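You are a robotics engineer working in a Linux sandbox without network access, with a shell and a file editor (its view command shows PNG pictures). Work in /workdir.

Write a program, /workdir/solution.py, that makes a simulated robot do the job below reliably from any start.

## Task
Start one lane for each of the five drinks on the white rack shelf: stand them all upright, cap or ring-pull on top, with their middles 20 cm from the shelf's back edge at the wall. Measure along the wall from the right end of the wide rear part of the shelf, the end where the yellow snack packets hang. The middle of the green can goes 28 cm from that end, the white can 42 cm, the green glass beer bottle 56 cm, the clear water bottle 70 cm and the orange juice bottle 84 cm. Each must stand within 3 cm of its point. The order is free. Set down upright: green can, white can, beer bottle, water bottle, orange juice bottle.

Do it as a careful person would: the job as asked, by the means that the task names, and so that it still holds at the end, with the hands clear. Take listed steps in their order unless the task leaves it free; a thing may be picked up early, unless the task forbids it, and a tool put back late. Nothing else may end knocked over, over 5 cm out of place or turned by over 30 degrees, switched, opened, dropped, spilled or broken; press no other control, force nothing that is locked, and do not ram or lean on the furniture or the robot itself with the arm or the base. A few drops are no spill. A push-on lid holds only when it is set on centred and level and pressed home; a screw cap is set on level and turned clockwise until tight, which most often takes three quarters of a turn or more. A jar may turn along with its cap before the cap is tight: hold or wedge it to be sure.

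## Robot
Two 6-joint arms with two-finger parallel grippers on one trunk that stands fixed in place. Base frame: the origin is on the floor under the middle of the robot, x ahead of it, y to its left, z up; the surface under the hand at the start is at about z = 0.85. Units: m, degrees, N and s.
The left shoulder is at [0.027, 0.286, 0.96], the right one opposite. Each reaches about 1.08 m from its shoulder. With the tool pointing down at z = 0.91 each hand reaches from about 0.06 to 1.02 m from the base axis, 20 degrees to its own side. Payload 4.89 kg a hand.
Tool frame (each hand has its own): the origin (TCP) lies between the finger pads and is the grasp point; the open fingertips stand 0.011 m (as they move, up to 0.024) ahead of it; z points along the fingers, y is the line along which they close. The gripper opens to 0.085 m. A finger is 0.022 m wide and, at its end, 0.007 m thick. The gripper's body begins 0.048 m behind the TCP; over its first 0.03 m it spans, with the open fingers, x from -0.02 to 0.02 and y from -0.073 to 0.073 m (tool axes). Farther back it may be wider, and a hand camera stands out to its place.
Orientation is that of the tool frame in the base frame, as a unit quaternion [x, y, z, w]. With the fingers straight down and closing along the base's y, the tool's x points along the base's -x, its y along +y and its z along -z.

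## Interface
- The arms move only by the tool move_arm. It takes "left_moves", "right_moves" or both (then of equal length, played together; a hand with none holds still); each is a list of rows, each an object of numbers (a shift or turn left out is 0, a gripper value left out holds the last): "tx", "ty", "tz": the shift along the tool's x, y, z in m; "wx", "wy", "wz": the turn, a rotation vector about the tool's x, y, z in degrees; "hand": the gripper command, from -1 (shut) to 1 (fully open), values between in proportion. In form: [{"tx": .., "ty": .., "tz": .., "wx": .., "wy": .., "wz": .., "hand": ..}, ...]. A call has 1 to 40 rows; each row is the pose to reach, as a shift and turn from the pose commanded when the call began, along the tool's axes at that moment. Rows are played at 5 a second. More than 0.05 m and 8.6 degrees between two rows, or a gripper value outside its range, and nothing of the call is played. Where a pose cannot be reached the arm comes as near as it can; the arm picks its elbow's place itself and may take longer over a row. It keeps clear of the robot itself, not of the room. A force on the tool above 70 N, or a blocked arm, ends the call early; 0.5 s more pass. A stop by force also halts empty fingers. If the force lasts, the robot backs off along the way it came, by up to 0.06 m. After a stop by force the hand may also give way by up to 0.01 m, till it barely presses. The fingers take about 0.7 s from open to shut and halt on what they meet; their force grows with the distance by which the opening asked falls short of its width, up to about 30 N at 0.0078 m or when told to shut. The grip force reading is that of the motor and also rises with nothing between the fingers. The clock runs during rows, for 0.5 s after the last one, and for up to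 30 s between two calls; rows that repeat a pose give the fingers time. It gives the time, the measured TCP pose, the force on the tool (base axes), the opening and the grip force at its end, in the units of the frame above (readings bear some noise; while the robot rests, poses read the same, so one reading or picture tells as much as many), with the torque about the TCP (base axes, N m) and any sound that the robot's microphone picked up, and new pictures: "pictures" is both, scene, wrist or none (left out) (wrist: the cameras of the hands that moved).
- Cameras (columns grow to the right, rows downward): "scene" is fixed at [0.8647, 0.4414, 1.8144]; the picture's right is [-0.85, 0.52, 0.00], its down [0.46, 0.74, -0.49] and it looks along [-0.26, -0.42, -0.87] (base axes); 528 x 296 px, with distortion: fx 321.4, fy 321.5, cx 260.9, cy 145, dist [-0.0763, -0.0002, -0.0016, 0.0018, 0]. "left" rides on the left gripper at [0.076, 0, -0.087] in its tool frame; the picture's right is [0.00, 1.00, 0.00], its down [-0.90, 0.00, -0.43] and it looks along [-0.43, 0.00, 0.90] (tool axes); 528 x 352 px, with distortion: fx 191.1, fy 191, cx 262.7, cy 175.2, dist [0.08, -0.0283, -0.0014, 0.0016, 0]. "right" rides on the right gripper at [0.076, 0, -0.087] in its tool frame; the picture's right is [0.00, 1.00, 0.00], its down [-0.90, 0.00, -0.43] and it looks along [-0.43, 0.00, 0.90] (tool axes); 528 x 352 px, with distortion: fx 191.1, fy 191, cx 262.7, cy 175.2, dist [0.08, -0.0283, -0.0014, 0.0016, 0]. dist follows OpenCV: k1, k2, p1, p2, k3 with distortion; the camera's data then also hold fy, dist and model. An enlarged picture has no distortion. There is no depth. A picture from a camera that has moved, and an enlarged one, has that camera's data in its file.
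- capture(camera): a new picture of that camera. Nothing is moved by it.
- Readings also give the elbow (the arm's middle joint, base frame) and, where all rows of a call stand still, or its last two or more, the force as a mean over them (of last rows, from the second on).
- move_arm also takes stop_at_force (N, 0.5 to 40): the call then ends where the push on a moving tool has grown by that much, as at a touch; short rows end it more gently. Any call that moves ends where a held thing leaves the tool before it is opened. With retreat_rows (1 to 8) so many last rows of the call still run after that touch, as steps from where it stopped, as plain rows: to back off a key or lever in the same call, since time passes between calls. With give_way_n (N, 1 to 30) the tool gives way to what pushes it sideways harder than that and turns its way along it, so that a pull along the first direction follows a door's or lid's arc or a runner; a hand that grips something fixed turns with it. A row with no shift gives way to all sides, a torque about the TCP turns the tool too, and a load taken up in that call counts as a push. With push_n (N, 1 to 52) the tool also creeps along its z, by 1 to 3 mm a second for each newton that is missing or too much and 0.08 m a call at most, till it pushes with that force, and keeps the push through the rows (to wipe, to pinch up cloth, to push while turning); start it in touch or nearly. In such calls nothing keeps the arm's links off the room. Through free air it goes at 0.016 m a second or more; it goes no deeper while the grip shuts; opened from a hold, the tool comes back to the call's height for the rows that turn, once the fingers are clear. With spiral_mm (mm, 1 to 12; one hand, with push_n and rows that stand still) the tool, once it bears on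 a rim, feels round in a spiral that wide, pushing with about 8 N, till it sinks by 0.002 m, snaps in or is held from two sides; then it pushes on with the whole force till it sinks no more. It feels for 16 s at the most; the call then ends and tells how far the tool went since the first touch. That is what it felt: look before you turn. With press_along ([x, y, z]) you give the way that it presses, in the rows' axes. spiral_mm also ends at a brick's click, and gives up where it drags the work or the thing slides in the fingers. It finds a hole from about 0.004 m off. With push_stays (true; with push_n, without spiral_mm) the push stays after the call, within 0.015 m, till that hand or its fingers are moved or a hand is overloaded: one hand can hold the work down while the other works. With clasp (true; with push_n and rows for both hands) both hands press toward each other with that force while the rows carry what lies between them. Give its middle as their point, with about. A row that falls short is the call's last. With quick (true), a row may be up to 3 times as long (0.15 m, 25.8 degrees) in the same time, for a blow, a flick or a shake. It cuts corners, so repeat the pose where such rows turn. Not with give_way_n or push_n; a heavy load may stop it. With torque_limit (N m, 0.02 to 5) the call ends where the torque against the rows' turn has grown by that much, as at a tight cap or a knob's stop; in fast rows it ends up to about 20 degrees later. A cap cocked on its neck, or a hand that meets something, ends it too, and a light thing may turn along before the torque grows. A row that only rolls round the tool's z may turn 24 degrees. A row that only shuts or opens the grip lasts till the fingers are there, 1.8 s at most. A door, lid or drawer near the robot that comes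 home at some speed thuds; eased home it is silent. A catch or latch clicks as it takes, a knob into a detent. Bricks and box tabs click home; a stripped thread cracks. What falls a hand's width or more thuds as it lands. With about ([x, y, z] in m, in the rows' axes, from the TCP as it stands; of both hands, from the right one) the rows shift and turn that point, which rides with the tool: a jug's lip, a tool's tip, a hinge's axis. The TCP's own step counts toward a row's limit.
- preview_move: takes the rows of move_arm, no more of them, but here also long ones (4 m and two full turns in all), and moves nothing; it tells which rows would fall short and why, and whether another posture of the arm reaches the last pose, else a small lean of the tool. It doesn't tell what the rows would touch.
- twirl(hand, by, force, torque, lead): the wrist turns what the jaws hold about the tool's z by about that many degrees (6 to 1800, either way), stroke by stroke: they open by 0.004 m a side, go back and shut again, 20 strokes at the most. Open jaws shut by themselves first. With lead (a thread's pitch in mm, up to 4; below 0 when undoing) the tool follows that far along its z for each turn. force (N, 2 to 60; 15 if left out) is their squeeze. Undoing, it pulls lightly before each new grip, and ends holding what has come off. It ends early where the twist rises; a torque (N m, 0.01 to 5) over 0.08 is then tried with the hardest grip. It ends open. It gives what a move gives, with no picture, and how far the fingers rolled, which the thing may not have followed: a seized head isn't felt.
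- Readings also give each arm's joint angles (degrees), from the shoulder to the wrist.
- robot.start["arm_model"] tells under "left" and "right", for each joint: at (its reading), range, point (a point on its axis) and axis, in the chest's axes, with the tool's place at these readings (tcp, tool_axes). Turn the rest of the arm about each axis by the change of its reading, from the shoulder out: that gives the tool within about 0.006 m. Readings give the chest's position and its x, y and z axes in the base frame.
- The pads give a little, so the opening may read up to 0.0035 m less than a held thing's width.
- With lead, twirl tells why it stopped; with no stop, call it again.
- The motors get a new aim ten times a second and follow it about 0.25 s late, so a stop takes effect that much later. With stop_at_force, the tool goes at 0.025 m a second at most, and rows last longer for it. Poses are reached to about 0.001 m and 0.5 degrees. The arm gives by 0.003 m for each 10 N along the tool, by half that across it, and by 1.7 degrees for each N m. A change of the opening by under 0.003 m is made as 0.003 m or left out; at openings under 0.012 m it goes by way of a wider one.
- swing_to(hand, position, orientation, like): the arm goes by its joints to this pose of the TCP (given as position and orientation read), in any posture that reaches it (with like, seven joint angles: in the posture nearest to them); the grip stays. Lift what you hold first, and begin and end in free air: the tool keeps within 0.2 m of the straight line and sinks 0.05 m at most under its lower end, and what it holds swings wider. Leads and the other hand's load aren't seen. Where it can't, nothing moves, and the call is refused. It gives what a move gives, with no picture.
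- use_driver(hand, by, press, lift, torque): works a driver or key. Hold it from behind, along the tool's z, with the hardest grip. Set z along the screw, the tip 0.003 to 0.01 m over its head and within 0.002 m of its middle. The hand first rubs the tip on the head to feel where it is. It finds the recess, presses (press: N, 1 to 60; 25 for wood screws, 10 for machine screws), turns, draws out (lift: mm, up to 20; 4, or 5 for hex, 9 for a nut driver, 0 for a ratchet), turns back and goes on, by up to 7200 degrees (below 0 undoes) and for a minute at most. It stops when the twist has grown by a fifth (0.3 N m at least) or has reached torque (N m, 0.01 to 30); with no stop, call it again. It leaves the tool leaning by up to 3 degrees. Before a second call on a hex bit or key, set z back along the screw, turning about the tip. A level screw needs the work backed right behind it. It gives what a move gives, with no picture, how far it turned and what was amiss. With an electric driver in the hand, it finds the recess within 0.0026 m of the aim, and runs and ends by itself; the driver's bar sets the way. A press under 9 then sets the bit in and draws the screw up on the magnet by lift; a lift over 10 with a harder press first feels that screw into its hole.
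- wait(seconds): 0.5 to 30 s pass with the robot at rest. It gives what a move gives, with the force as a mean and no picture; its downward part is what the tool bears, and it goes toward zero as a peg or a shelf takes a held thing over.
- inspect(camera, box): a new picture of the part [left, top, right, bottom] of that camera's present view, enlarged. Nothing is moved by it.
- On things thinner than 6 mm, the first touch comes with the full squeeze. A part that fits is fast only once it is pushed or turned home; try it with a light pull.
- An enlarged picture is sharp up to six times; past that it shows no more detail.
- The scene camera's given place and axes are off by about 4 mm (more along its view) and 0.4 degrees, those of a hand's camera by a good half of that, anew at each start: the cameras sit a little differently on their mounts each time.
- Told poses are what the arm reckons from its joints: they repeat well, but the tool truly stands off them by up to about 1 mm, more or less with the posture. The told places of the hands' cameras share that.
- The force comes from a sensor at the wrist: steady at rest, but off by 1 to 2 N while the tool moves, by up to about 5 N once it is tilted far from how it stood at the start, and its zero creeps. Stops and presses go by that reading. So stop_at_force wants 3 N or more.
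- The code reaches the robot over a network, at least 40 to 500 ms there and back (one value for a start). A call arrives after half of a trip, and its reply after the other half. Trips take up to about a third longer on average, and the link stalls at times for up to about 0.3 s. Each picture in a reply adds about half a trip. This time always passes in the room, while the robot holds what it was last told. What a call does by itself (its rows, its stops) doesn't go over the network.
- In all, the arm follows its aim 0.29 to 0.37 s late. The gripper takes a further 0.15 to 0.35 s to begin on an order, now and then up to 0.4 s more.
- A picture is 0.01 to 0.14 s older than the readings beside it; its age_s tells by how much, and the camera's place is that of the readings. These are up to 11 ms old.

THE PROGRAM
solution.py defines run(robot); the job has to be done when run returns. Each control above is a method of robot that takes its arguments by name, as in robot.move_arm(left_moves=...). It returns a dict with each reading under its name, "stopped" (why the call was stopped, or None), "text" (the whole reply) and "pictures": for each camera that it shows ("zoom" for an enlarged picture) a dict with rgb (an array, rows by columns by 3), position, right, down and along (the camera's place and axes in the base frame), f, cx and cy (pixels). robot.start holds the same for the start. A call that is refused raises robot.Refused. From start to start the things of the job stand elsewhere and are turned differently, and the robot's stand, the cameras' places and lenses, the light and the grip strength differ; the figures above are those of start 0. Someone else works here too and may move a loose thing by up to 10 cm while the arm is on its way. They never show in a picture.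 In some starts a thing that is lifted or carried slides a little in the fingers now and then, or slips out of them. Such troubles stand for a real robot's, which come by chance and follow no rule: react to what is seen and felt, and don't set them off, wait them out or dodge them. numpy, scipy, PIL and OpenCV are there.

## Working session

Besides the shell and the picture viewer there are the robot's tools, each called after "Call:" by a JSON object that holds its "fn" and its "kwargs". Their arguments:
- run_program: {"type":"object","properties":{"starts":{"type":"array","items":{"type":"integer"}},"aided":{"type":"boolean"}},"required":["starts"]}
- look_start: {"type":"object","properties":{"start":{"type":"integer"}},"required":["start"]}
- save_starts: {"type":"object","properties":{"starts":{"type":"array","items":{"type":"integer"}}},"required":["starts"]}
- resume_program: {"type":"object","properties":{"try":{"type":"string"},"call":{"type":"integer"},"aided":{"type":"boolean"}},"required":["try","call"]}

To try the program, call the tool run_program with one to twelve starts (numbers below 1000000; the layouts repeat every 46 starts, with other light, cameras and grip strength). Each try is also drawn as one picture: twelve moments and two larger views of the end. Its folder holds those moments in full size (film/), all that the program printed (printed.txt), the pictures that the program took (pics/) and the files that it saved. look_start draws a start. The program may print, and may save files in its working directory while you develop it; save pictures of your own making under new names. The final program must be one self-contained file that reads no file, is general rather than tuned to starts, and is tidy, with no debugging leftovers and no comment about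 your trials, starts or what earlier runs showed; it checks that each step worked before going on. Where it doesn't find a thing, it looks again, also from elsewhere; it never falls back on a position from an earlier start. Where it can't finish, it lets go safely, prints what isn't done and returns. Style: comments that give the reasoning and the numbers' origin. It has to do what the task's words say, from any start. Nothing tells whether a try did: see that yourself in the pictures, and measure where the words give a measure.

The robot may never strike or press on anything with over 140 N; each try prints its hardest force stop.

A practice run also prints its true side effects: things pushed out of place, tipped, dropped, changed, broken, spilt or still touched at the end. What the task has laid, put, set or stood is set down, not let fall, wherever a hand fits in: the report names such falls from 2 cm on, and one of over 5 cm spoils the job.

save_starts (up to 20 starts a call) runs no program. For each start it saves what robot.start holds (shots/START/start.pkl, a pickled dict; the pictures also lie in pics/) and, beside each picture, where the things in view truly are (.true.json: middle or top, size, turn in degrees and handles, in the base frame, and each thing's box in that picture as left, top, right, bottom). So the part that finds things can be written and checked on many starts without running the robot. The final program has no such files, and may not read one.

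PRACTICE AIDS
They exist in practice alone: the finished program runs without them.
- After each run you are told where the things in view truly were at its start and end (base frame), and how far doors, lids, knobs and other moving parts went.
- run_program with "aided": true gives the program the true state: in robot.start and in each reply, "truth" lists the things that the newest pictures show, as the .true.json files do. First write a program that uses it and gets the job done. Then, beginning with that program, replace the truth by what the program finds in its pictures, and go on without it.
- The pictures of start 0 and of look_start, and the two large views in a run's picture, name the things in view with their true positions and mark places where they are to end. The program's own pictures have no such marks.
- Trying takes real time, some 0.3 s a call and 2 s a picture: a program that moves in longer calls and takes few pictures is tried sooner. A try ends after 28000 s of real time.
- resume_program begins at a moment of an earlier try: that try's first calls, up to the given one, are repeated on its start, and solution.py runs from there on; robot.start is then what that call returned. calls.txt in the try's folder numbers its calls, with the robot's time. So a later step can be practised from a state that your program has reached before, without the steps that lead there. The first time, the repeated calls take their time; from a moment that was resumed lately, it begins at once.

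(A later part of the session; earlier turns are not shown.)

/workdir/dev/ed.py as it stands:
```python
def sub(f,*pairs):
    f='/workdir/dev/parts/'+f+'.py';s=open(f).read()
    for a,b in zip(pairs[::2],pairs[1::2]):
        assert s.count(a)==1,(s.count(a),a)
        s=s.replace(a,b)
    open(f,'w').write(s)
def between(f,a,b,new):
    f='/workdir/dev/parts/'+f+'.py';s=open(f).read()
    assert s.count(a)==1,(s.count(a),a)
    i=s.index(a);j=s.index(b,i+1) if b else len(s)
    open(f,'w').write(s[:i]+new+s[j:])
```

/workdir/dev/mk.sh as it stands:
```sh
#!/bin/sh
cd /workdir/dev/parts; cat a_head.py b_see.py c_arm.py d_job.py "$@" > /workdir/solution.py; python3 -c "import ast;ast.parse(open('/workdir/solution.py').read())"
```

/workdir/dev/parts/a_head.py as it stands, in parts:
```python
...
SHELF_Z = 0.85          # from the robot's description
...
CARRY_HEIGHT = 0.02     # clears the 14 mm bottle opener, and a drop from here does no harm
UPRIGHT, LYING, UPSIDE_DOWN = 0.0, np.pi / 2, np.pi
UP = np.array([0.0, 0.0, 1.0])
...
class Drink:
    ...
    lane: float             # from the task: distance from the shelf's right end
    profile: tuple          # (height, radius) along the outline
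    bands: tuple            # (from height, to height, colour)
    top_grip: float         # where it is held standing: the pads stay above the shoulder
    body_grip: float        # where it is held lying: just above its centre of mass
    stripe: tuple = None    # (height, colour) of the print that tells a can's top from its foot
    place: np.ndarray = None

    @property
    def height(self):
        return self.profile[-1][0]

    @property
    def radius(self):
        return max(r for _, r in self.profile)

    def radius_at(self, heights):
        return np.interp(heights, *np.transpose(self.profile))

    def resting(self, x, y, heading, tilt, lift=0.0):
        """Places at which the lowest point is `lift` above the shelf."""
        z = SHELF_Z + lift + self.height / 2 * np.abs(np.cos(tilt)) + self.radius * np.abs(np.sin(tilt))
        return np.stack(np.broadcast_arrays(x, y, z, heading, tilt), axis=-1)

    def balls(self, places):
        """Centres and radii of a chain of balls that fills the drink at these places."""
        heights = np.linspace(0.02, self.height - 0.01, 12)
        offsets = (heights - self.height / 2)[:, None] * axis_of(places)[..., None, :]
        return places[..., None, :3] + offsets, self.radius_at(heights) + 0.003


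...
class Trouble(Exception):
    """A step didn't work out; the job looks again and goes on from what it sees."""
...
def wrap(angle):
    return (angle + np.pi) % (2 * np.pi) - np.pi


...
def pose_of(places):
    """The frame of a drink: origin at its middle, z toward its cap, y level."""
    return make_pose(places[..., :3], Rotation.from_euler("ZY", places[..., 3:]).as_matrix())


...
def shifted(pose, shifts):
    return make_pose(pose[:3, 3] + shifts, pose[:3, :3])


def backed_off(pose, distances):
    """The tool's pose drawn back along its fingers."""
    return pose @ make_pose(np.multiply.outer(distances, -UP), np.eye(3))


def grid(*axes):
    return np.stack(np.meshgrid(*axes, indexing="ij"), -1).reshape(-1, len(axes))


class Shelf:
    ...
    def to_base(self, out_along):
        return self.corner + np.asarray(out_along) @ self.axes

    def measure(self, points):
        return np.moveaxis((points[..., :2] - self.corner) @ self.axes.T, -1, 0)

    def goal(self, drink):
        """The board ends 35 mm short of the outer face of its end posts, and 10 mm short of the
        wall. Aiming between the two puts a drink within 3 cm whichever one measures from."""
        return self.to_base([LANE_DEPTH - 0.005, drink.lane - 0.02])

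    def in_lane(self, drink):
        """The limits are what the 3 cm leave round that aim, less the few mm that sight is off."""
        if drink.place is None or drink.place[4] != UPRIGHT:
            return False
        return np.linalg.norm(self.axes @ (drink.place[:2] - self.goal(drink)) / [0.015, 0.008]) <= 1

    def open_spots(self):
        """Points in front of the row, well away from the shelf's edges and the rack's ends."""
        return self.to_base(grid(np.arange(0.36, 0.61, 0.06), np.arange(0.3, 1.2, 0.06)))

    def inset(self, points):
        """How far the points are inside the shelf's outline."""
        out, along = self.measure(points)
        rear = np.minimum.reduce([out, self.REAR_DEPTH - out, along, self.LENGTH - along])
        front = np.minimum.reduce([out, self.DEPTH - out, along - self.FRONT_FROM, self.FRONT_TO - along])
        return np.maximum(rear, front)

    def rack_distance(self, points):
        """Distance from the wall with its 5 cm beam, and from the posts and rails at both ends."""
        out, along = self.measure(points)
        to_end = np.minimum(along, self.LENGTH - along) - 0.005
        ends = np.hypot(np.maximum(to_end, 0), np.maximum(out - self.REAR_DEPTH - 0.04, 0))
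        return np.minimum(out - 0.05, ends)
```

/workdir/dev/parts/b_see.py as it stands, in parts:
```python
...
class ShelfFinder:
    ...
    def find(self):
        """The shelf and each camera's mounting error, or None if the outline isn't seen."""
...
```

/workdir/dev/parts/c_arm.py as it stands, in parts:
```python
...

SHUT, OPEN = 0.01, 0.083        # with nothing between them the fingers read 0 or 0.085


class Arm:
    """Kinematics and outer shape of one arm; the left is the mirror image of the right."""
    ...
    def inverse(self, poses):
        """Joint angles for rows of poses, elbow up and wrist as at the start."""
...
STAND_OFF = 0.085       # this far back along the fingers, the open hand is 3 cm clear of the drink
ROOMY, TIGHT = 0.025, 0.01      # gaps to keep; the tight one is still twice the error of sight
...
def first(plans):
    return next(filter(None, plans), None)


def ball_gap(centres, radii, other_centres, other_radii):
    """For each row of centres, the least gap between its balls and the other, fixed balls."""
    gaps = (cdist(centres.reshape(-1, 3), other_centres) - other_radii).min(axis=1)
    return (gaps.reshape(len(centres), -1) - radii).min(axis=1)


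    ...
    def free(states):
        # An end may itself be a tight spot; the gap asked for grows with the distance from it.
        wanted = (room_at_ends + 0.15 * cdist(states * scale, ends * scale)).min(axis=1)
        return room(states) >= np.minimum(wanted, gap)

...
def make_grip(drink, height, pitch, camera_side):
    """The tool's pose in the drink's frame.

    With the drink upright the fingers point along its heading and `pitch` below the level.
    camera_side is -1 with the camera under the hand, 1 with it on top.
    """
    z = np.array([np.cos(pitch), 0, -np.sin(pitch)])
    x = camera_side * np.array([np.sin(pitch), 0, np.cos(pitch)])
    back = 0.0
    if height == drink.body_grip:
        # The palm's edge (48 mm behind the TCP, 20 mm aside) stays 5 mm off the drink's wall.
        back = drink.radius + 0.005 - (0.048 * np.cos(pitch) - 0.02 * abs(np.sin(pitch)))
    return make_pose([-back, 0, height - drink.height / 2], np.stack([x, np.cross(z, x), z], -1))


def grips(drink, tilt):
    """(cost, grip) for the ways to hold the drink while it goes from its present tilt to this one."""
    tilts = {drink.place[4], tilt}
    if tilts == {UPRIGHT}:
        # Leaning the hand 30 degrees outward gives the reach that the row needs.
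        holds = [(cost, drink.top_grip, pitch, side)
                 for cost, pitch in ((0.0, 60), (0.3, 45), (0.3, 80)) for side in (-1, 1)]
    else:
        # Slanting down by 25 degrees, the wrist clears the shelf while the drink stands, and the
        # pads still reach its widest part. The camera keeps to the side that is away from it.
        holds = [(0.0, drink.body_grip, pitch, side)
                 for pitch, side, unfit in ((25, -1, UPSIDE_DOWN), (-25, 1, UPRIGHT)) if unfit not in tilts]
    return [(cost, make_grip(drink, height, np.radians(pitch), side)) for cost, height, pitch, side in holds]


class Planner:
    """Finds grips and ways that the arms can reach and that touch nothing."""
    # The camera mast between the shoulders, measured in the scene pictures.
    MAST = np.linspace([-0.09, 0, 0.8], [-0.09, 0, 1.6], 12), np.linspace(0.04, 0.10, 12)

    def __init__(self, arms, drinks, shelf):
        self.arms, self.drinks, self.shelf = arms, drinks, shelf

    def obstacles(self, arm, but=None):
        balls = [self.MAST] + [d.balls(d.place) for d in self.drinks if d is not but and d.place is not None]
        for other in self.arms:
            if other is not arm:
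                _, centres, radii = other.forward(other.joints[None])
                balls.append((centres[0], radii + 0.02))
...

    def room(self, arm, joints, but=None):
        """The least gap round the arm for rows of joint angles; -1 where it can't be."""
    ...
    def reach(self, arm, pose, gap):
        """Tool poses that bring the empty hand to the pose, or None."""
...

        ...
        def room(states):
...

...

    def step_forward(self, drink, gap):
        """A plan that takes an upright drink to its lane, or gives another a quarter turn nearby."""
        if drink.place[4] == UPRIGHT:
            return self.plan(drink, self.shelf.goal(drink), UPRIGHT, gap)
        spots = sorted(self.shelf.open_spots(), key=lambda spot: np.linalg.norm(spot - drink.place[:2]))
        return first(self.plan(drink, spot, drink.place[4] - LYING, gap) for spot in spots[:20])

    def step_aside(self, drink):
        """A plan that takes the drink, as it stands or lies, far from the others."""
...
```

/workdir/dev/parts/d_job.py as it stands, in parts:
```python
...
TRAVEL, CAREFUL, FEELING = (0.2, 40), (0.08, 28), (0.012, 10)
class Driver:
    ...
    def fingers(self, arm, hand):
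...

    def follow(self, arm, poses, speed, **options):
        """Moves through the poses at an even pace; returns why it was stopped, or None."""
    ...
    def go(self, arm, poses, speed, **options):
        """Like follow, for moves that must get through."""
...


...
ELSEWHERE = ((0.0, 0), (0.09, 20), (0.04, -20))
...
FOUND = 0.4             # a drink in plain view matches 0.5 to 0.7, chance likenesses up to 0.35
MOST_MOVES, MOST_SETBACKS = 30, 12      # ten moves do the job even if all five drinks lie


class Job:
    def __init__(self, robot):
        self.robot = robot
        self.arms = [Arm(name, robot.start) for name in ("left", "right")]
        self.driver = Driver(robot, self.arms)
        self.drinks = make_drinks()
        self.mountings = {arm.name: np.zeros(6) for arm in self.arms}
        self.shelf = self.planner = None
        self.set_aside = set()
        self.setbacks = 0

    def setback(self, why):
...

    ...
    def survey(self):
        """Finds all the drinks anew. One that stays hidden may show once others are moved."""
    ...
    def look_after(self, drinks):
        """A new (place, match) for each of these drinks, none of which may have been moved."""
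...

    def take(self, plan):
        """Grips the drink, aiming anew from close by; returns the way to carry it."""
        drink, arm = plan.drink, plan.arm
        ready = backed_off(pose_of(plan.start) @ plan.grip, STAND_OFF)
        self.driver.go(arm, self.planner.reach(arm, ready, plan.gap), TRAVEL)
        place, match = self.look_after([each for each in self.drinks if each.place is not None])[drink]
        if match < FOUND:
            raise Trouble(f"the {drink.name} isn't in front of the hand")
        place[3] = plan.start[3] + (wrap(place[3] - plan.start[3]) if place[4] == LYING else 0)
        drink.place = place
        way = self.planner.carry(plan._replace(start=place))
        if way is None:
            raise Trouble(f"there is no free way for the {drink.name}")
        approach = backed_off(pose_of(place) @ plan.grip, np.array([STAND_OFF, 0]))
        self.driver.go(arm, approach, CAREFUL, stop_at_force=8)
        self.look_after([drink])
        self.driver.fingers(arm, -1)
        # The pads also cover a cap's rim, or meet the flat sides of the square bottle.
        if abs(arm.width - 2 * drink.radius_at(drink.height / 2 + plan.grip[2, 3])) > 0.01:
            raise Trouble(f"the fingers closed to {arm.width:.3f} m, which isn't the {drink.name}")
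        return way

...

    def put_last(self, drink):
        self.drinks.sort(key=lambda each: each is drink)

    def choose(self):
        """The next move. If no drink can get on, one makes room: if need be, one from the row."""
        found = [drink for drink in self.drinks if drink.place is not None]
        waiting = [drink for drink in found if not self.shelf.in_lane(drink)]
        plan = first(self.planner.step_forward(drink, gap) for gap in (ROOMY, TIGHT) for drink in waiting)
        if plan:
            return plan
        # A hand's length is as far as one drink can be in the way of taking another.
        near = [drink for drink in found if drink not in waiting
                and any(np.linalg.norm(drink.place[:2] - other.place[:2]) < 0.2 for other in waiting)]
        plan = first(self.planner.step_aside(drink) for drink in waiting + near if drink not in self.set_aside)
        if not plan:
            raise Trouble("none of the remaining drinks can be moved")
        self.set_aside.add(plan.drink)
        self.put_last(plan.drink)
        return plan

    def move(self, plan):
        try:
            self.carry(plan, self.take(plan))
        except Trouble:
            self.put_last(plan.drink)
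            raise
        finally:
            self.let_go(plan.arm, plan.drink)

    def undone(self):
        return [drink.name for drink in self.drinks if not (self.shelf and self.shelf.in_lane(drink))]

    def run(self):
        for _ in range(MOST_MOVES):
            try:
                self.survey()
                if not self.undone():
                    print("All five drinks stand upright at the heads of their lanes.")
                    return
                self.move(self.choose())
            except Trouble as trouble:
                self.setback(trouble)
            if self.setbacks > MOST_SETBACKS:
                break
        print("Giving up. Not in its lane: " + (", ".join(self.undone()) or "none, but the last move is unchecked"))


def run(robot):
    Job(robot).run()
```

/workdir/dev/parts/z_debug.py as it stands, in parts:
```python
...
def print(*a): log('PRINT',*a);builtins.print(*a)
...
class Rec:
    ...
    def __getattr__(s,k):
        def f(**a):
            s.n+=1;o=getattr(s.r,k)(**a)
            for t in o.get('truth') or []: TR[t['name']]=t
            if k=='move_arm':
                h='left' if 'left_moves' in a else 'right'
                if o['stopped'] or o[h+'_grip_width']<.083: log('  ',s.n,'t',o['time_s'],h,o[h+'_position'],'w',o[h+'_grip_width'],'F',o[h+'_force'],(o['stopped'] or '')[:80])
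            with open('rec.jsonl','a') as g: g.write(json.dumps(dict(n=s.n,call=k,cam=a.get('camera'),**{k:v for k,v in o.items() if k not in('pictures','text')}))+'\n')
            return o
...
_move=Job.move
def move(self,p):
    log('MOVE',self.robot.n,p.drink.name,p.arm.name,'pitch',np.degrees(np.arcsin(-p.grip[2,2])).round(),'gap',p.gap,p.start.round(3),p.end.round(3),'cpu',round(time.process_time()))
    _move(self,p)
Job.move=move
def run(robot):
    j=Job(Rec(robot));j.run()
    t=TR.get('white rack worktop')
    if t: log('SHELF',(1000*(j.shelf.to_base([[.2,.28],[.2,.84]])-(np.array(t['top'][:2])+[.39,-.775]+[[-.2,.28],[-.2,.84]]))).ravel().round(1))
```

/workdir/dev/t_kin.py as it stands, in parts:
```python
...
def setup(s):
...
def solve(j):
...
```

```bash
cd /workdir/dev && cat > e1.py <<'E'
from ed import *
sub('a_head','''        """Distance from the wall with its 5 cm beam, and from the posts and rails at both ends."""''',
'''        """Distance from the wall, with a 5 cm beam higher up, and the posts and rails at both ends."""''',
'np.minimum(out - 0.05, ends)','np.minimum(out - 0.05 * (points[..., 2] > SHELF_Z + 0.12), ends)',
'''"""Points in front of the row, well away from the shelf's edges and the rack's ends."""
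        return self.to_base(grid(np.arange(0.36, 0.61, 0.06)''','''"""Points in front of the row, so far from the edges that a drink could fall over safely."""
        return self.to_base(grid(np.arange(0.36, 0.55, 0.06)''')
sub('c_arm','''
    @property
    def holding(self):
        return SHUT < self.width < OPEN
''','''        self.load = -reply[self.name + "_force"][2]
''','''SHUT, OPEN = 0.01, 0.083        # with nothing between them the fingers read 0 or 0.085


''','')
between('d_job','    def take(','    def put_last','''    def aim(self, plan):
        """Brings the open hand round the drink, aiming anew from close by; returns the way on."""
        drink, arm = plan.drink, plan.arm
        ready = backed_off(pose_of(plan.start) @ plan.grip, STAND_OFF)
        self.driver.go(arm, self.planner.reach(arm, ready, plan.gap), TRAVEL)
        place, match = self.look_after([each for each in self.drinks if each.place is not None])[drink]
        if match < FOUND:
            raise Trouble(f"the {drink.name} isn't in front of the hand")
        # A standing drink is round, so its heading is the planner's choice.
        place[3] = plan.start[3] + (wrap(place[3] - plan.start[3]) if place[4] == LYING else 0)
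        drink.place = place
        way = self.planner.carry(plan._replace(start=place, gap=plan.gap - 0.004))
        if way is None:
            raise Trouble(f"there is no free way for the {drink.name}")
        approach = backed_off(pose_of(place) @ plan.grip, np.array([STAND_OFF, 0]))
        self.driver.go(arm, approach, CAREFUL, stop_at_force=8)
        self.look_after([drink])
        return way

    def pick_up(self, arm, drink, grip):
        unladen = arm.load
        self.driver.fingers(arm, -1)
        # The pads may also cover a cap's rim, or meet the flat sides of the square bottle.
        if abs(arm.width - 2 * drink.radius_at(drink.height / 2 + grip[2, 3])) > 0.01:
            raise Trouble(f"the fingers closed to {arm.width:.3f} m, which isn't the {drink.name}")
        self.driver.follow(arm, [shifted(arm.pose, CARRY_HEIGHT * UP)], CAREFUL)
        if arm.load - unladen < LIGHTEST / 2:
            raise Trouble(f"the {drink.name} didn't come up with the hand")

    def carry(self, arm, drink, way, turning):
        """Takes the drink along the way, feeling for its weight all the time.

        One that slips may stay between the pads with its foot on the shelf, and would be dragged
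        over. The force stop catches that during a call, but not between two calls; so the way is
        done in hops of about 3 cm, too short a drag to tip any of the drinks.
        """
        load, width = arm.load, arm.width
        for begin in range(0, len(way) - 1, 3):
            stopped = self.driver.follow(arm, way[begin + 1:begin + 4], CAREFUL, stop_at_force=0.75 * LIGHTEST)
            lighter = load - arm.load > LIGHTEST / 2
            if width - arm.width > 0.005 and lighter:
                raise Trouble(f"the {drink.name} slipped out of the fingers")
            if stopped or lighter:
                if turning:
                    # Half turned it would fall; back where it came from it can be laid down.
                    self.driver.follow(arm, way[begin::-1], CAREFUL, stop_at_force=15)
                elif not stopped:
                    self.driver.follow(arm, way[begin:begin + 1], CAREFUL, stop_at_force=15)
                self.set_down(arm)
                raise Trouble(f"the {drink.name} slid in the fingers or touched something")
            if turning:
                load = arm.load     # the sensor's zero wanders as the hand tilts

    def set_down(self, arm):
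        """Lowers the hand until the drink touches; it may have slid, so its height isn't known."""
        if not self.driver.follow(arm, [shifted(arm.pose, -0.075 * UP)], FEELING, stop_at_force=5):
            raise Trouble("no touch was felt on setting down")
        # After a touch the arm eases off until it bears the weight again.
        self.driver.follow(arm, [shifted(arm.pose, -0.001 * UP)], FEELING)

    def let_go(self, arm, drink):
        if arm.width > SHUT:
            self.driver.fingers(arm, 1)
        # Back along the fingers, which sweeps no new room, then up; each as far as it is free.
        for direction in (-arm.pose[:3, 2], UP):
            poses = shifted(arm.pose, np.linspace(0, STAND_OFF, 10)[:, None] * direction)
            rooms = np.minimum.accumulate(self.planner.room(arm, arm.inverse(poses), drink))
            self.driver.follow(arm, poses[rooms >= min(rooms[0], 0)], CAREFUL)
        # Fingers that shut on nothing open only now, lest they push over what stands beside them.
        if arm.width <= SHUT:
            self.driver.fingers(arm, 1)

''')
between('d_job','    def move(self','def run(robot)','''    def move(self, plan):
        drink, arm = plan.drink, plan.arm
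        try:
            way = self.aim(plan)
            self.pick_up(arm, drink, plan.grip)
            self.carry(arm, drink, way, turning=plan.start[4] != plan.end[4])
            self.set_down(arm)
            drink.place = plan.end
        except Trouble:
            # The others go first, so that one hard case can't hold up the rest.
            self.put_last(drink)
            self.set_aside.clear()
            raise
        finally:
            self.let_go(arm, drink)

    def undone(self):
        return [drink.name for drink in self.drinks if not (self.shelf and self.shelf.in_lane(drink))]

    def run(self):
        moves = fruitless = 0
        while fruitless < len(ELSEWHERE):
            try:
                fruitless += 1
                self.survey()
                if not self.undone() or moves == MOST_MOVES:
                    break
                plan = self.choose()
                moves, fruitless = moves + 1, 0
                self.move(plan)
            except Trouble as trouble:
                self.setback(trouble)
        if self.undone():
            print("Not done. Not upright in its lane: " + ", ".join(self.undone()) + ".")
        else:
            print("All five drinks stand upright at the heads of their lanes.")


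''')
sub('d_job','''MOST_MOVES, MOST_SETBACKS = 30, 12      # ten moves do the job even if all five drinks lie
''','''LIGHTEST = 5.0          # N: the weight of half a litre
SHUT = 0.01             # no drink is this thin anywhere
MOST_MOVES = 30         # ten do the job even if all five drinks lie
''')
sub('z_debug',"if o['stopped'] or o[h+'_grip_width']<.083:","if o['stopped'] or o[h+'_grip_width']<.083 and a.get('stop_at_force',0)!=3.75:")
E
python3 e1.py; ./mk.sh z_debug.py
cat > t_fall.py <<'E'
from t_kin import *
def one(s):
    rng=np.random.default_rng(s);j=setup(s%20);k=rng.integers(5)
    for d in j.drinks[:k]: d.place=d.resting(*j.shelf.goal(d),0,0.)
    d=j.drinks[k];a=d.place[:2].copy()
    for o in j.drinks[k+1:]:
        if ball_gap(*o.balls(o.place[None]),*j.planner.obstacles(None,o))[0]<0.02: return f'{s} skip'
    while 1:
        f=min(rng.uniform(0,1.4),1);h=rng.uniform(-np.pi,np.pi)
        p=a+(j.shelf.goal(d)-a)*f+rng.uniform(.03,.15)*np.array([np.cos(h),np.sin(h)])+rng.normal(0,.03,2)
        d.place=d.resting(*p,h,LYING);c,r=d.balls(d.place[None])
        if ball_gap(c,r,*j.planner.obstacles(None,d))[0]>-0.005 and (j.shelf.rack_distance(c)-r).min()>-.005 and j.shelf.inset(d.place)>.03: break
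    head=f'{s} {d.name[:5]} {j.shelf.measure(d.place).round(2)} {np.degrees(h):.0f}: '
    return head+solve(j)
for o in Pool(2).imap(one,range(80)):
    print(o.split('|')[0][:60],o.count('|')+1,o[o.find('STUCK'):][:150] if 'STUCK' in o else '',flush=True)
E
export OMP_NUM_THREADS=1; time python3 t_fall.py > /tmp/fall.txt; grep -c skip /tmp/fall.txt; grep STUCK /tmp/fall.txt | cut -c1-200; grep -v -E "STUCK|skip" /tmp/fall.txt | awk '{print $NF}' | sort -n | uniq -c | tr '\n' ';'
```

```text
0
8 white [0.21 0.28] -65: 0.9 gr r a25 128>5 L+0.05 d0.15  6 STUCK [('green can', array([0.36, 1.14]), array([28.,  0.]))]
12 white [0.17 0.32] -112: 0.5 gr r a25 128>5 L+0.05 d0.15  3 STUCK [('white can', array([0.17, 0.32]), array([-112.,   90.])), ('green can', array([0.36, 1.14]), array([30.,  0.]))]
26 green [0.33 0.14] -156: 0.1 STUCK [('green can', array([0 1 STUCK [('green can', array([0.33, 0.14]), array([-156.,   90.]))]
44 white [0.14 0.34] -34: 0.9 gr r a25 128>5 L+0.06 d0.15  5 STUCK [('white can', array([0.14, 0.34]), array([-34.,  90.]))]
48 orang [0.15 0.78] 5: 1.8 be l a60 -14>-19  9 STUCK [('orange juice bottle', array([0.15, 0.78]), array([ 5., 90.]))]
52 green [0.17 0.27] 7: 0.8 wh l TIGHT a60 -28>30 L+0.04  3 STUCK [('green can', array([0.17, 0.27]), array([ 7., 90.]))]
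60 orang [0.24 0.84] 177: 2.2 wa l a60 -27>-10  9 STUCK [('orange juice bottle', array([0.24, 0.84]), array([177.,  90.]))]
61 beer  [0.11 0.61] 62: 1.2 wh r a25 128>16 d0.03  7 STUCK [('beer bottle', array([0.11, 0.61]), array([62., 90.]))]
67 white [0.2  0.44] 5: 1.8 gr r a25 128>10 L+0.06 d0.15  7 STUCK [('white can', array([0.2 , 0.44]), array([ 5., 90.]))]
68 beer  [0.11 0.66] 62: 1.6 wh r a25 128>15 d0.03  9 STUCK [('beer bottle', array([0.11, 0.66]), array([62., 90.]))]
70 white [0.09 0.22] -64: 0.5 gr r a25 128>5 L+0.06 d0.15  3 STUCK [('white can', array([0.09, 0.22]), array([-64.,  90.])), ('green can', array([0.36, 1.14]), array([28.,  0.]))]
      4 2;     13 3;      8 4;      5 5;     12 6;      8 7;     15 8;      4 9;
real	0m33.359s
user	1m1.020s
sys	0m1.442s
```

```bash
cd /workdir/dev && cat > t_f2.py <<'E'
from t_kin import *
for s,k,oa,h in [(12,3,(.17,.32),-112),(26,4,(.33,.14),-156),(44,3,(.14,.34),-34),(48,0,(.15,.78),5),(52,4,(.17,.27),7),(60,0,(.24,.84),177),(61,2,(.11,.61),62),(67,3,(.2,.44),5),(70,3,(.09,.22),-64)]:
    j=setup(s%20);P=j.planner
    for d in j.drinks: d.place=None
    d=j.drinks[k];d.place=d.resting(*j.shelf.to_base(oa),np.radians(h),LYING)
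    print(s,d.name,d.place[:2].round(2),h,'aside',P.step_aside(d) is not None)
    for arm in j.arms:
        for c,g in grips(d,LYING):
            q=arm.inverse(backed_off(pose_of(d.place)@g,np.linspace(0,STAND_OFF,3)))
            if q[0,2]>.1: print('   ',arm.name,np.degrees(np.arcsin(-g[2,2])).round(),P.room(arm,q,d).round(3),np.degrees(q[[0,-1]]).round().tolist())
E
python3 t_f2.py
```

```text
12 white can [ 0.83 -0.22] -112 aside False
    right 25.0 [ 0.025  0.011 -0.003] [[-2.0, 42.0, 77.0, 128.0, 67.0, 112.0], [-5.0, 35.0, 76.0, 119.0, 66.0, 109.0]]
    right -25.0 [ 0.036  0.029 -1.   ] [[11.0, 59.0, 39.0, 83.0, 111.0, -54.0], [13.0, 69.0, 7.0, 61.0, 110.0, -52.0]]
26 green can [ 0.67 -0.34] -156 aside False
    right 25.0 [-0.048 -0.046 -0.027] [[-12.0, 19.0, 119.0, 159.0, 76.0, 147.0], [-14.0, 7.0, 120.0, 147.0, 75.0, 145.0]]
    right -25.0 [-0.018 -0.011 -0.005] [[-2.0, 35.0, 79.0, 92.0, 101.0, -23.0], [-0.0, 37.0, 65.0, 79.0, 100.0, -22.0]]
44 white can [ 0.86 -0.2 ] -34 aside True
    right -25.0 [0.035 0.05  0.064] [[11.0, 47.0, 69.0, 134.0, 107.0, -138.0], [13.0, 40.0, 69.0, 127.0, 108.0, -136.0]]
48 orange juice bottle [0.9  0.24] 5 aside False
    left -25.0 [-1. -1. -1.] [[4.0, 45.0, 73.0, 143.0, 94.0, -172.0], [4.0, 36.0, 77.0, 137.0, 94.0, -171.0]]
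52 green can [ 0.83 -0.26] 7 aside False
    right 25.0 [-1. -1. -1.] [[2.0, 71.0, 11.0, 58.0, 92.0, -4.0], [2.0, 72.0, 0.0, 47.0, 92.0, -4.0]]
    right -25.0 [-1. -1. -1.] [[1.0, 39.0, 87.0, 151.0, 87.0, 174.0], [0.0, 29.0, 90.0, 144.0, 87.0, 174.0]]
60 orange juice bottle [0.81 0.3 ] 177 aside False
    left 25.0 [-1. -1. -1.] [[-2.0, 36.0, 90.0, 151.0, 88.0, 175.0], [-2.0, 26.0, 93.0, 144.0, 88.0, 175.0]]
    left -25.0 [ 0.022 -1.    -1.   ] [[-1.0, 64.0, 24.0, 63.0, 92.0, -4.0], [-1.0, 71.0, 0.0, 46.0, 92.0, -3.0]]
61 beer bottle [0.89 0.07] 62 aside True
    left -25.0 [ 0.031 -1.    -1.   ] [[22.0, 68.0, 24.0, 95.0, 115.0, -97.0], [24.0, 74.0, 0.0, 76.0, 115.0, -94.0]]
    right -25.0 [0.031 0.024 0.027] [[18.0, 61.0, 41.0, 121.0, 73.0, 138.0], [16.0, 53.0, 46.0, 116.0, 72.0, 137.0]]
67 white can [ 0.8  -0.05] 5 aside True
    left -25.0 [0.037 0.09  0.09 ] [[27.0, 52.0, 62.0, 135.0, 103.0, -151.0], [28.0, 44.0, 64.0, 129.0, 103.0, -149.0]]
    right -25.0 [0.037 0.09  0.09 ] [[19.0, 45.0, 76.0, 145.0, 96.0, -167.0], [20.0, 36.0, 79.0, 139.0, 96.0, -166.0]]
70 white can [ 0.96 -0.32] -64 aside False
    right -25.0 [-0.001 -0.011 -0.008] [[4.0, 64.0, 34.0, 108.0, 113.0, -114.0], [6.0, 61.0, 30.0, 99.0, 113.0, -112.0]]
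```

```bash
cd /workdir/dev && cat > e1.py <<'E'
from ed import *
between('c_arm','def grips(','class Planner','''def grips(drink, tilt):
    """(cost, grip) for the ways to hold the drink while it goes from its present tilt to this one."""
    if drink.place[4] == tilt == UPRIGHT:
        # Leaning the hand 30 degrees outward gives the reach that the row needs.
        return [(cost, make_grip(drink, drink.top_grip, pitch, side))
                for cost, pitch in ((0.0, 60), (0.3, 45), (0.3, 80)) for side in (-1, 1)]
    # Slanting down by 25 degrees, the wrist clears the shelf while the drink stands, and the pads
    # still reach its widest part. On the drink's own side the camera has room up to 15 degrees.
    holds = {UPRIGHT: [(25, -1)], LYING: [(25, -1), (-25, 1), (15, 1), (-15, -1)], UPSIDE_DOWN: [(-25, 1)]}
    return [(0.0, make_grip(drink, drink.body_grip, pitch, side))
            for pitch, side in holds[tilt if drink.place[4] == LYING else drink.place[4]]]


''')
sub('c_arm','''its heading and `pitch` below the level.''','''its heading and `pitch` degrees down.''',
'''    z = np.array([np.cos(pitch), 0, -np.sin(pitch)])
''','''    pitch = np.radians(pitch)
    z = np.array([np.cos(pitch), 0, -np.sin(pitch)])
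''')
between('c_arm','    def step_forward(',None,'''    def step_forward(self, drinks):
        """A plan that takes an upright drink to its lane, or gives another a quarter turn nearby."""
        for gap, drink in product((ROOMY, TIGHT), drinks):
            spots, tilt = [self.shelf.goal(drink)], UPRIGHT
            if drink.place[4] != UPRIGHT:
                spots, tilt = self.shelf.open_spots(drink.place[:2])[:20], drink.place[4] - LYING
            plan = first(self.plan(drink, spot, tilt, gap) for spot in spots)
            if plan:
                return plan
        return None

    def step_aside(self, drink):
        """A plan that takes the drink, as it stands or lies, to a spot with room all round."""
        spots = self.shelf.open_spots(self.shelf.goal(drink))
        taken = np.concatenate([d.balls(d.place)[0][:, :2] for d in self.drinks if d.place is not None])
        spots = spots[cdist(spots, taken).min(axis=1) > 0.15]
        return first(self.plan(drink, spot, drink.place[4], TIGHT) for spot in spots[:20:2])

''')
between('a_head','    def open_spots','    def inset','''    def open_spots(self, near):
        """Points in front of the row, where a drink could fall over safely; the nearest first."""
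        spots = self.to_base(grid(np.arange(0.36, 0.55, 0.06), np.arange(0.3, 1.2, 0.06)))
        return spots[np.argsort(np.linalg.norm(spots - near, axis=1))]

''')
between('d_job','    def put_last','    def move(self','''    def choose(self):
        """The next move. If no drink can get on, one makes room; if need be a neighbour from the
        row, which then goes back last. Each does so only once, or this could go on for ever."""
        found = [drink for drink in self.drinks if drink.place is not None]
        astray = [drink for drink in found if not self.shelf.in_lane(drink)]
        waiting = [drink for drink in astray if self.set_aside.get(drink) != "from the row"]
        plan = self.planner.step_forward(waiting)
        if plan:
            return plan
        # The open hand spans 15 cm; drinks more than 20 cm apart don't hinder each other.
        neighbours = [drink for drink in found if drink not in astray
                      and any(np.linalg.norm(drink.place[:2] - other.place[:2]) < 0.2 for other in waiting)]
        for drink in waiting + neighbours:
            plan = drink not in self.set_aside and self.planner.step_aside(drink)
            if plan:
                self.set_aside[drink] = "from the row" if drink in neighbours else "on its way"
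                return plan
        plan = self.planner.step_forward([drink for drink in astray if drink not in waiting])
        if not plan:
            raise Trouble("none of the remaining drinks can be moved")
        return plan

''')
sub('d_job','self.set_aside = set()','self.set_aside = {}','self.put_last(drink)','self.drinks.sort(key=lambda each: each is drink)')
E
python3 e1.py; ./mk.sh z_debug.py;export OMP_NUM_THREADS=1; time python3 t_fall.py > /tmp/fall.txt; grep STUCK /tmp/fall.txt | cut -c1-200; grep -v -E "STUCK|skip" /tmp/fall.txt | awk '{print $NF}' | sort -n | uniq -c | tr '\n' ';'
cat > t_rand.py <<'E'
from t_kin import *
def one(s):
    rng=np.random.default_rng(s);j=setup(s%20)
    for d in j.drinks[:3]: d.place=None
    for d in j.drinks[:3]:
        while 1:
            d.place=d.resting(*j.shelf.to_base([rng.uniform(.12,.74),rng.uniform(.35,1.05)]),0,0.)
            if ball_gap(*d.balls(d.place[None]),*j.planner.obstacles(None,d))[0]>0.005: break
    d=j.drinks[rng.integers(5)];a=d.place.copy()
    while 1:
        h=rng.uniform(0,7);d.place=a+np.r_[rng.uniform(.05,.1)*np.array([np.cos(h),np.sin(h)]),0,rng.uniform(-.7,.7),0];c,r=d.balls(d.place[None])
        if ball_gap(c,r,*j.planner.obstacles(None,d))[0]>0.005 and (j.shelf.rack_distance(c)-r).min()>.005 and j.shelf.inset(d.place)>.04: break
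    return f'{s} {d.name[:5]} {j.shelf.measure(d.place).round(2)} {np.degrees(d.place[3]):.0f}: '+solve(j)
for o in Pool(2).imap(one,range(200)):
    print(o.split('|')[0][:60],o.count('|')+1,o[o.find('STUCK'):][:250] if 'STUCK' in o else '',flush=True)
E
echo; time python3 t_rand.py > /tmp/fall.txt; grep STUCK /tmp/fall.txt | cut -c1-300; grep -v -E "STUCK|skip" /tmp/fall.txt | awk '{print $NF}' | sort -n | uniq -c | tr '\n' ';'
```

```text
8 white [0.21 0.28] -65: 1.0 gr r a25 128>5 L+0.05 d0.15  6 STUCK [('white can', array([0.36, 0.48]), array([19., 90.]))]
26 green [0.33 0.14] -156: 0.2 STUCK [('green can', array([0 1 STUCK [('green can', array([0.33, 0.14]), array([-156.,   90.]))]
53 white [0.16 0.29] -61: 3.3 gr r a25 128>9 L+0.06 d0.15  6 STUCK [('white can', array([0.36, 0.48]), array([23., 90.]))]
68 beer  [0.11 0.66] 62: 1.7 wh r a25 128>15 d0.03  9 STUCK [('beer bottle', array([0.11, 0.66]), array([62., 90.]))]
70 white [0.09 0.22] -64: 1.1 gr r a25 128>5 L+0.06 d0.15  5 STUCK [('white can', array([0.09, 0.22]), array([-64.,  90.])), ('green can', array([0.36, 0.48]), array([-27.,   0.]))]
      4 2;     15 3;      7 4;      4 5;     12 6;     11 7;     15 8;      6 9;      1 11;
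7 green [0.22 0.12] 125: 0.7 or l a60 27>4  6 STUCK [('green can', array([0.22, 0.12]), array([125.,  90.]))]
41 green [0.33 0.11] 138: 0.8 or l a60 18>-0  6 STUCK [('green can', array([0.33, 0.11]), array([138.,  90.]))]
77 green [0.23 0.11] 136: 0.8 or l a60 -21>-4  6 STUCK [('green can', array([0.23, 0.11]), array([136.,  90.]))]
109 green [0.37 0.14] 168: 0.8 or l a60 8>-4  6 STUCK [('green can', array([0.37, 0.14]), array([168.,  90.]))]
167 green [0.22 0.11] 112: 0.7 or l a60 3>4  6 STUCK [('green can', array([0.22, 0.11]), array([112.,  90.]))]
193 green [0.23 0.1 ] 148: 1.1 wa l a80 -3>-6  6 STUCK [('green can', array([0.23, 0.1 ]), array([148.,  90.]))]
      1 6;    189 7;      3 8;      1 9;
real	0m29.152s
user	0m55.860s
sys	0m1.164s

real	1m30.703s
user	2m55.419s
sys	0m3.691s
```

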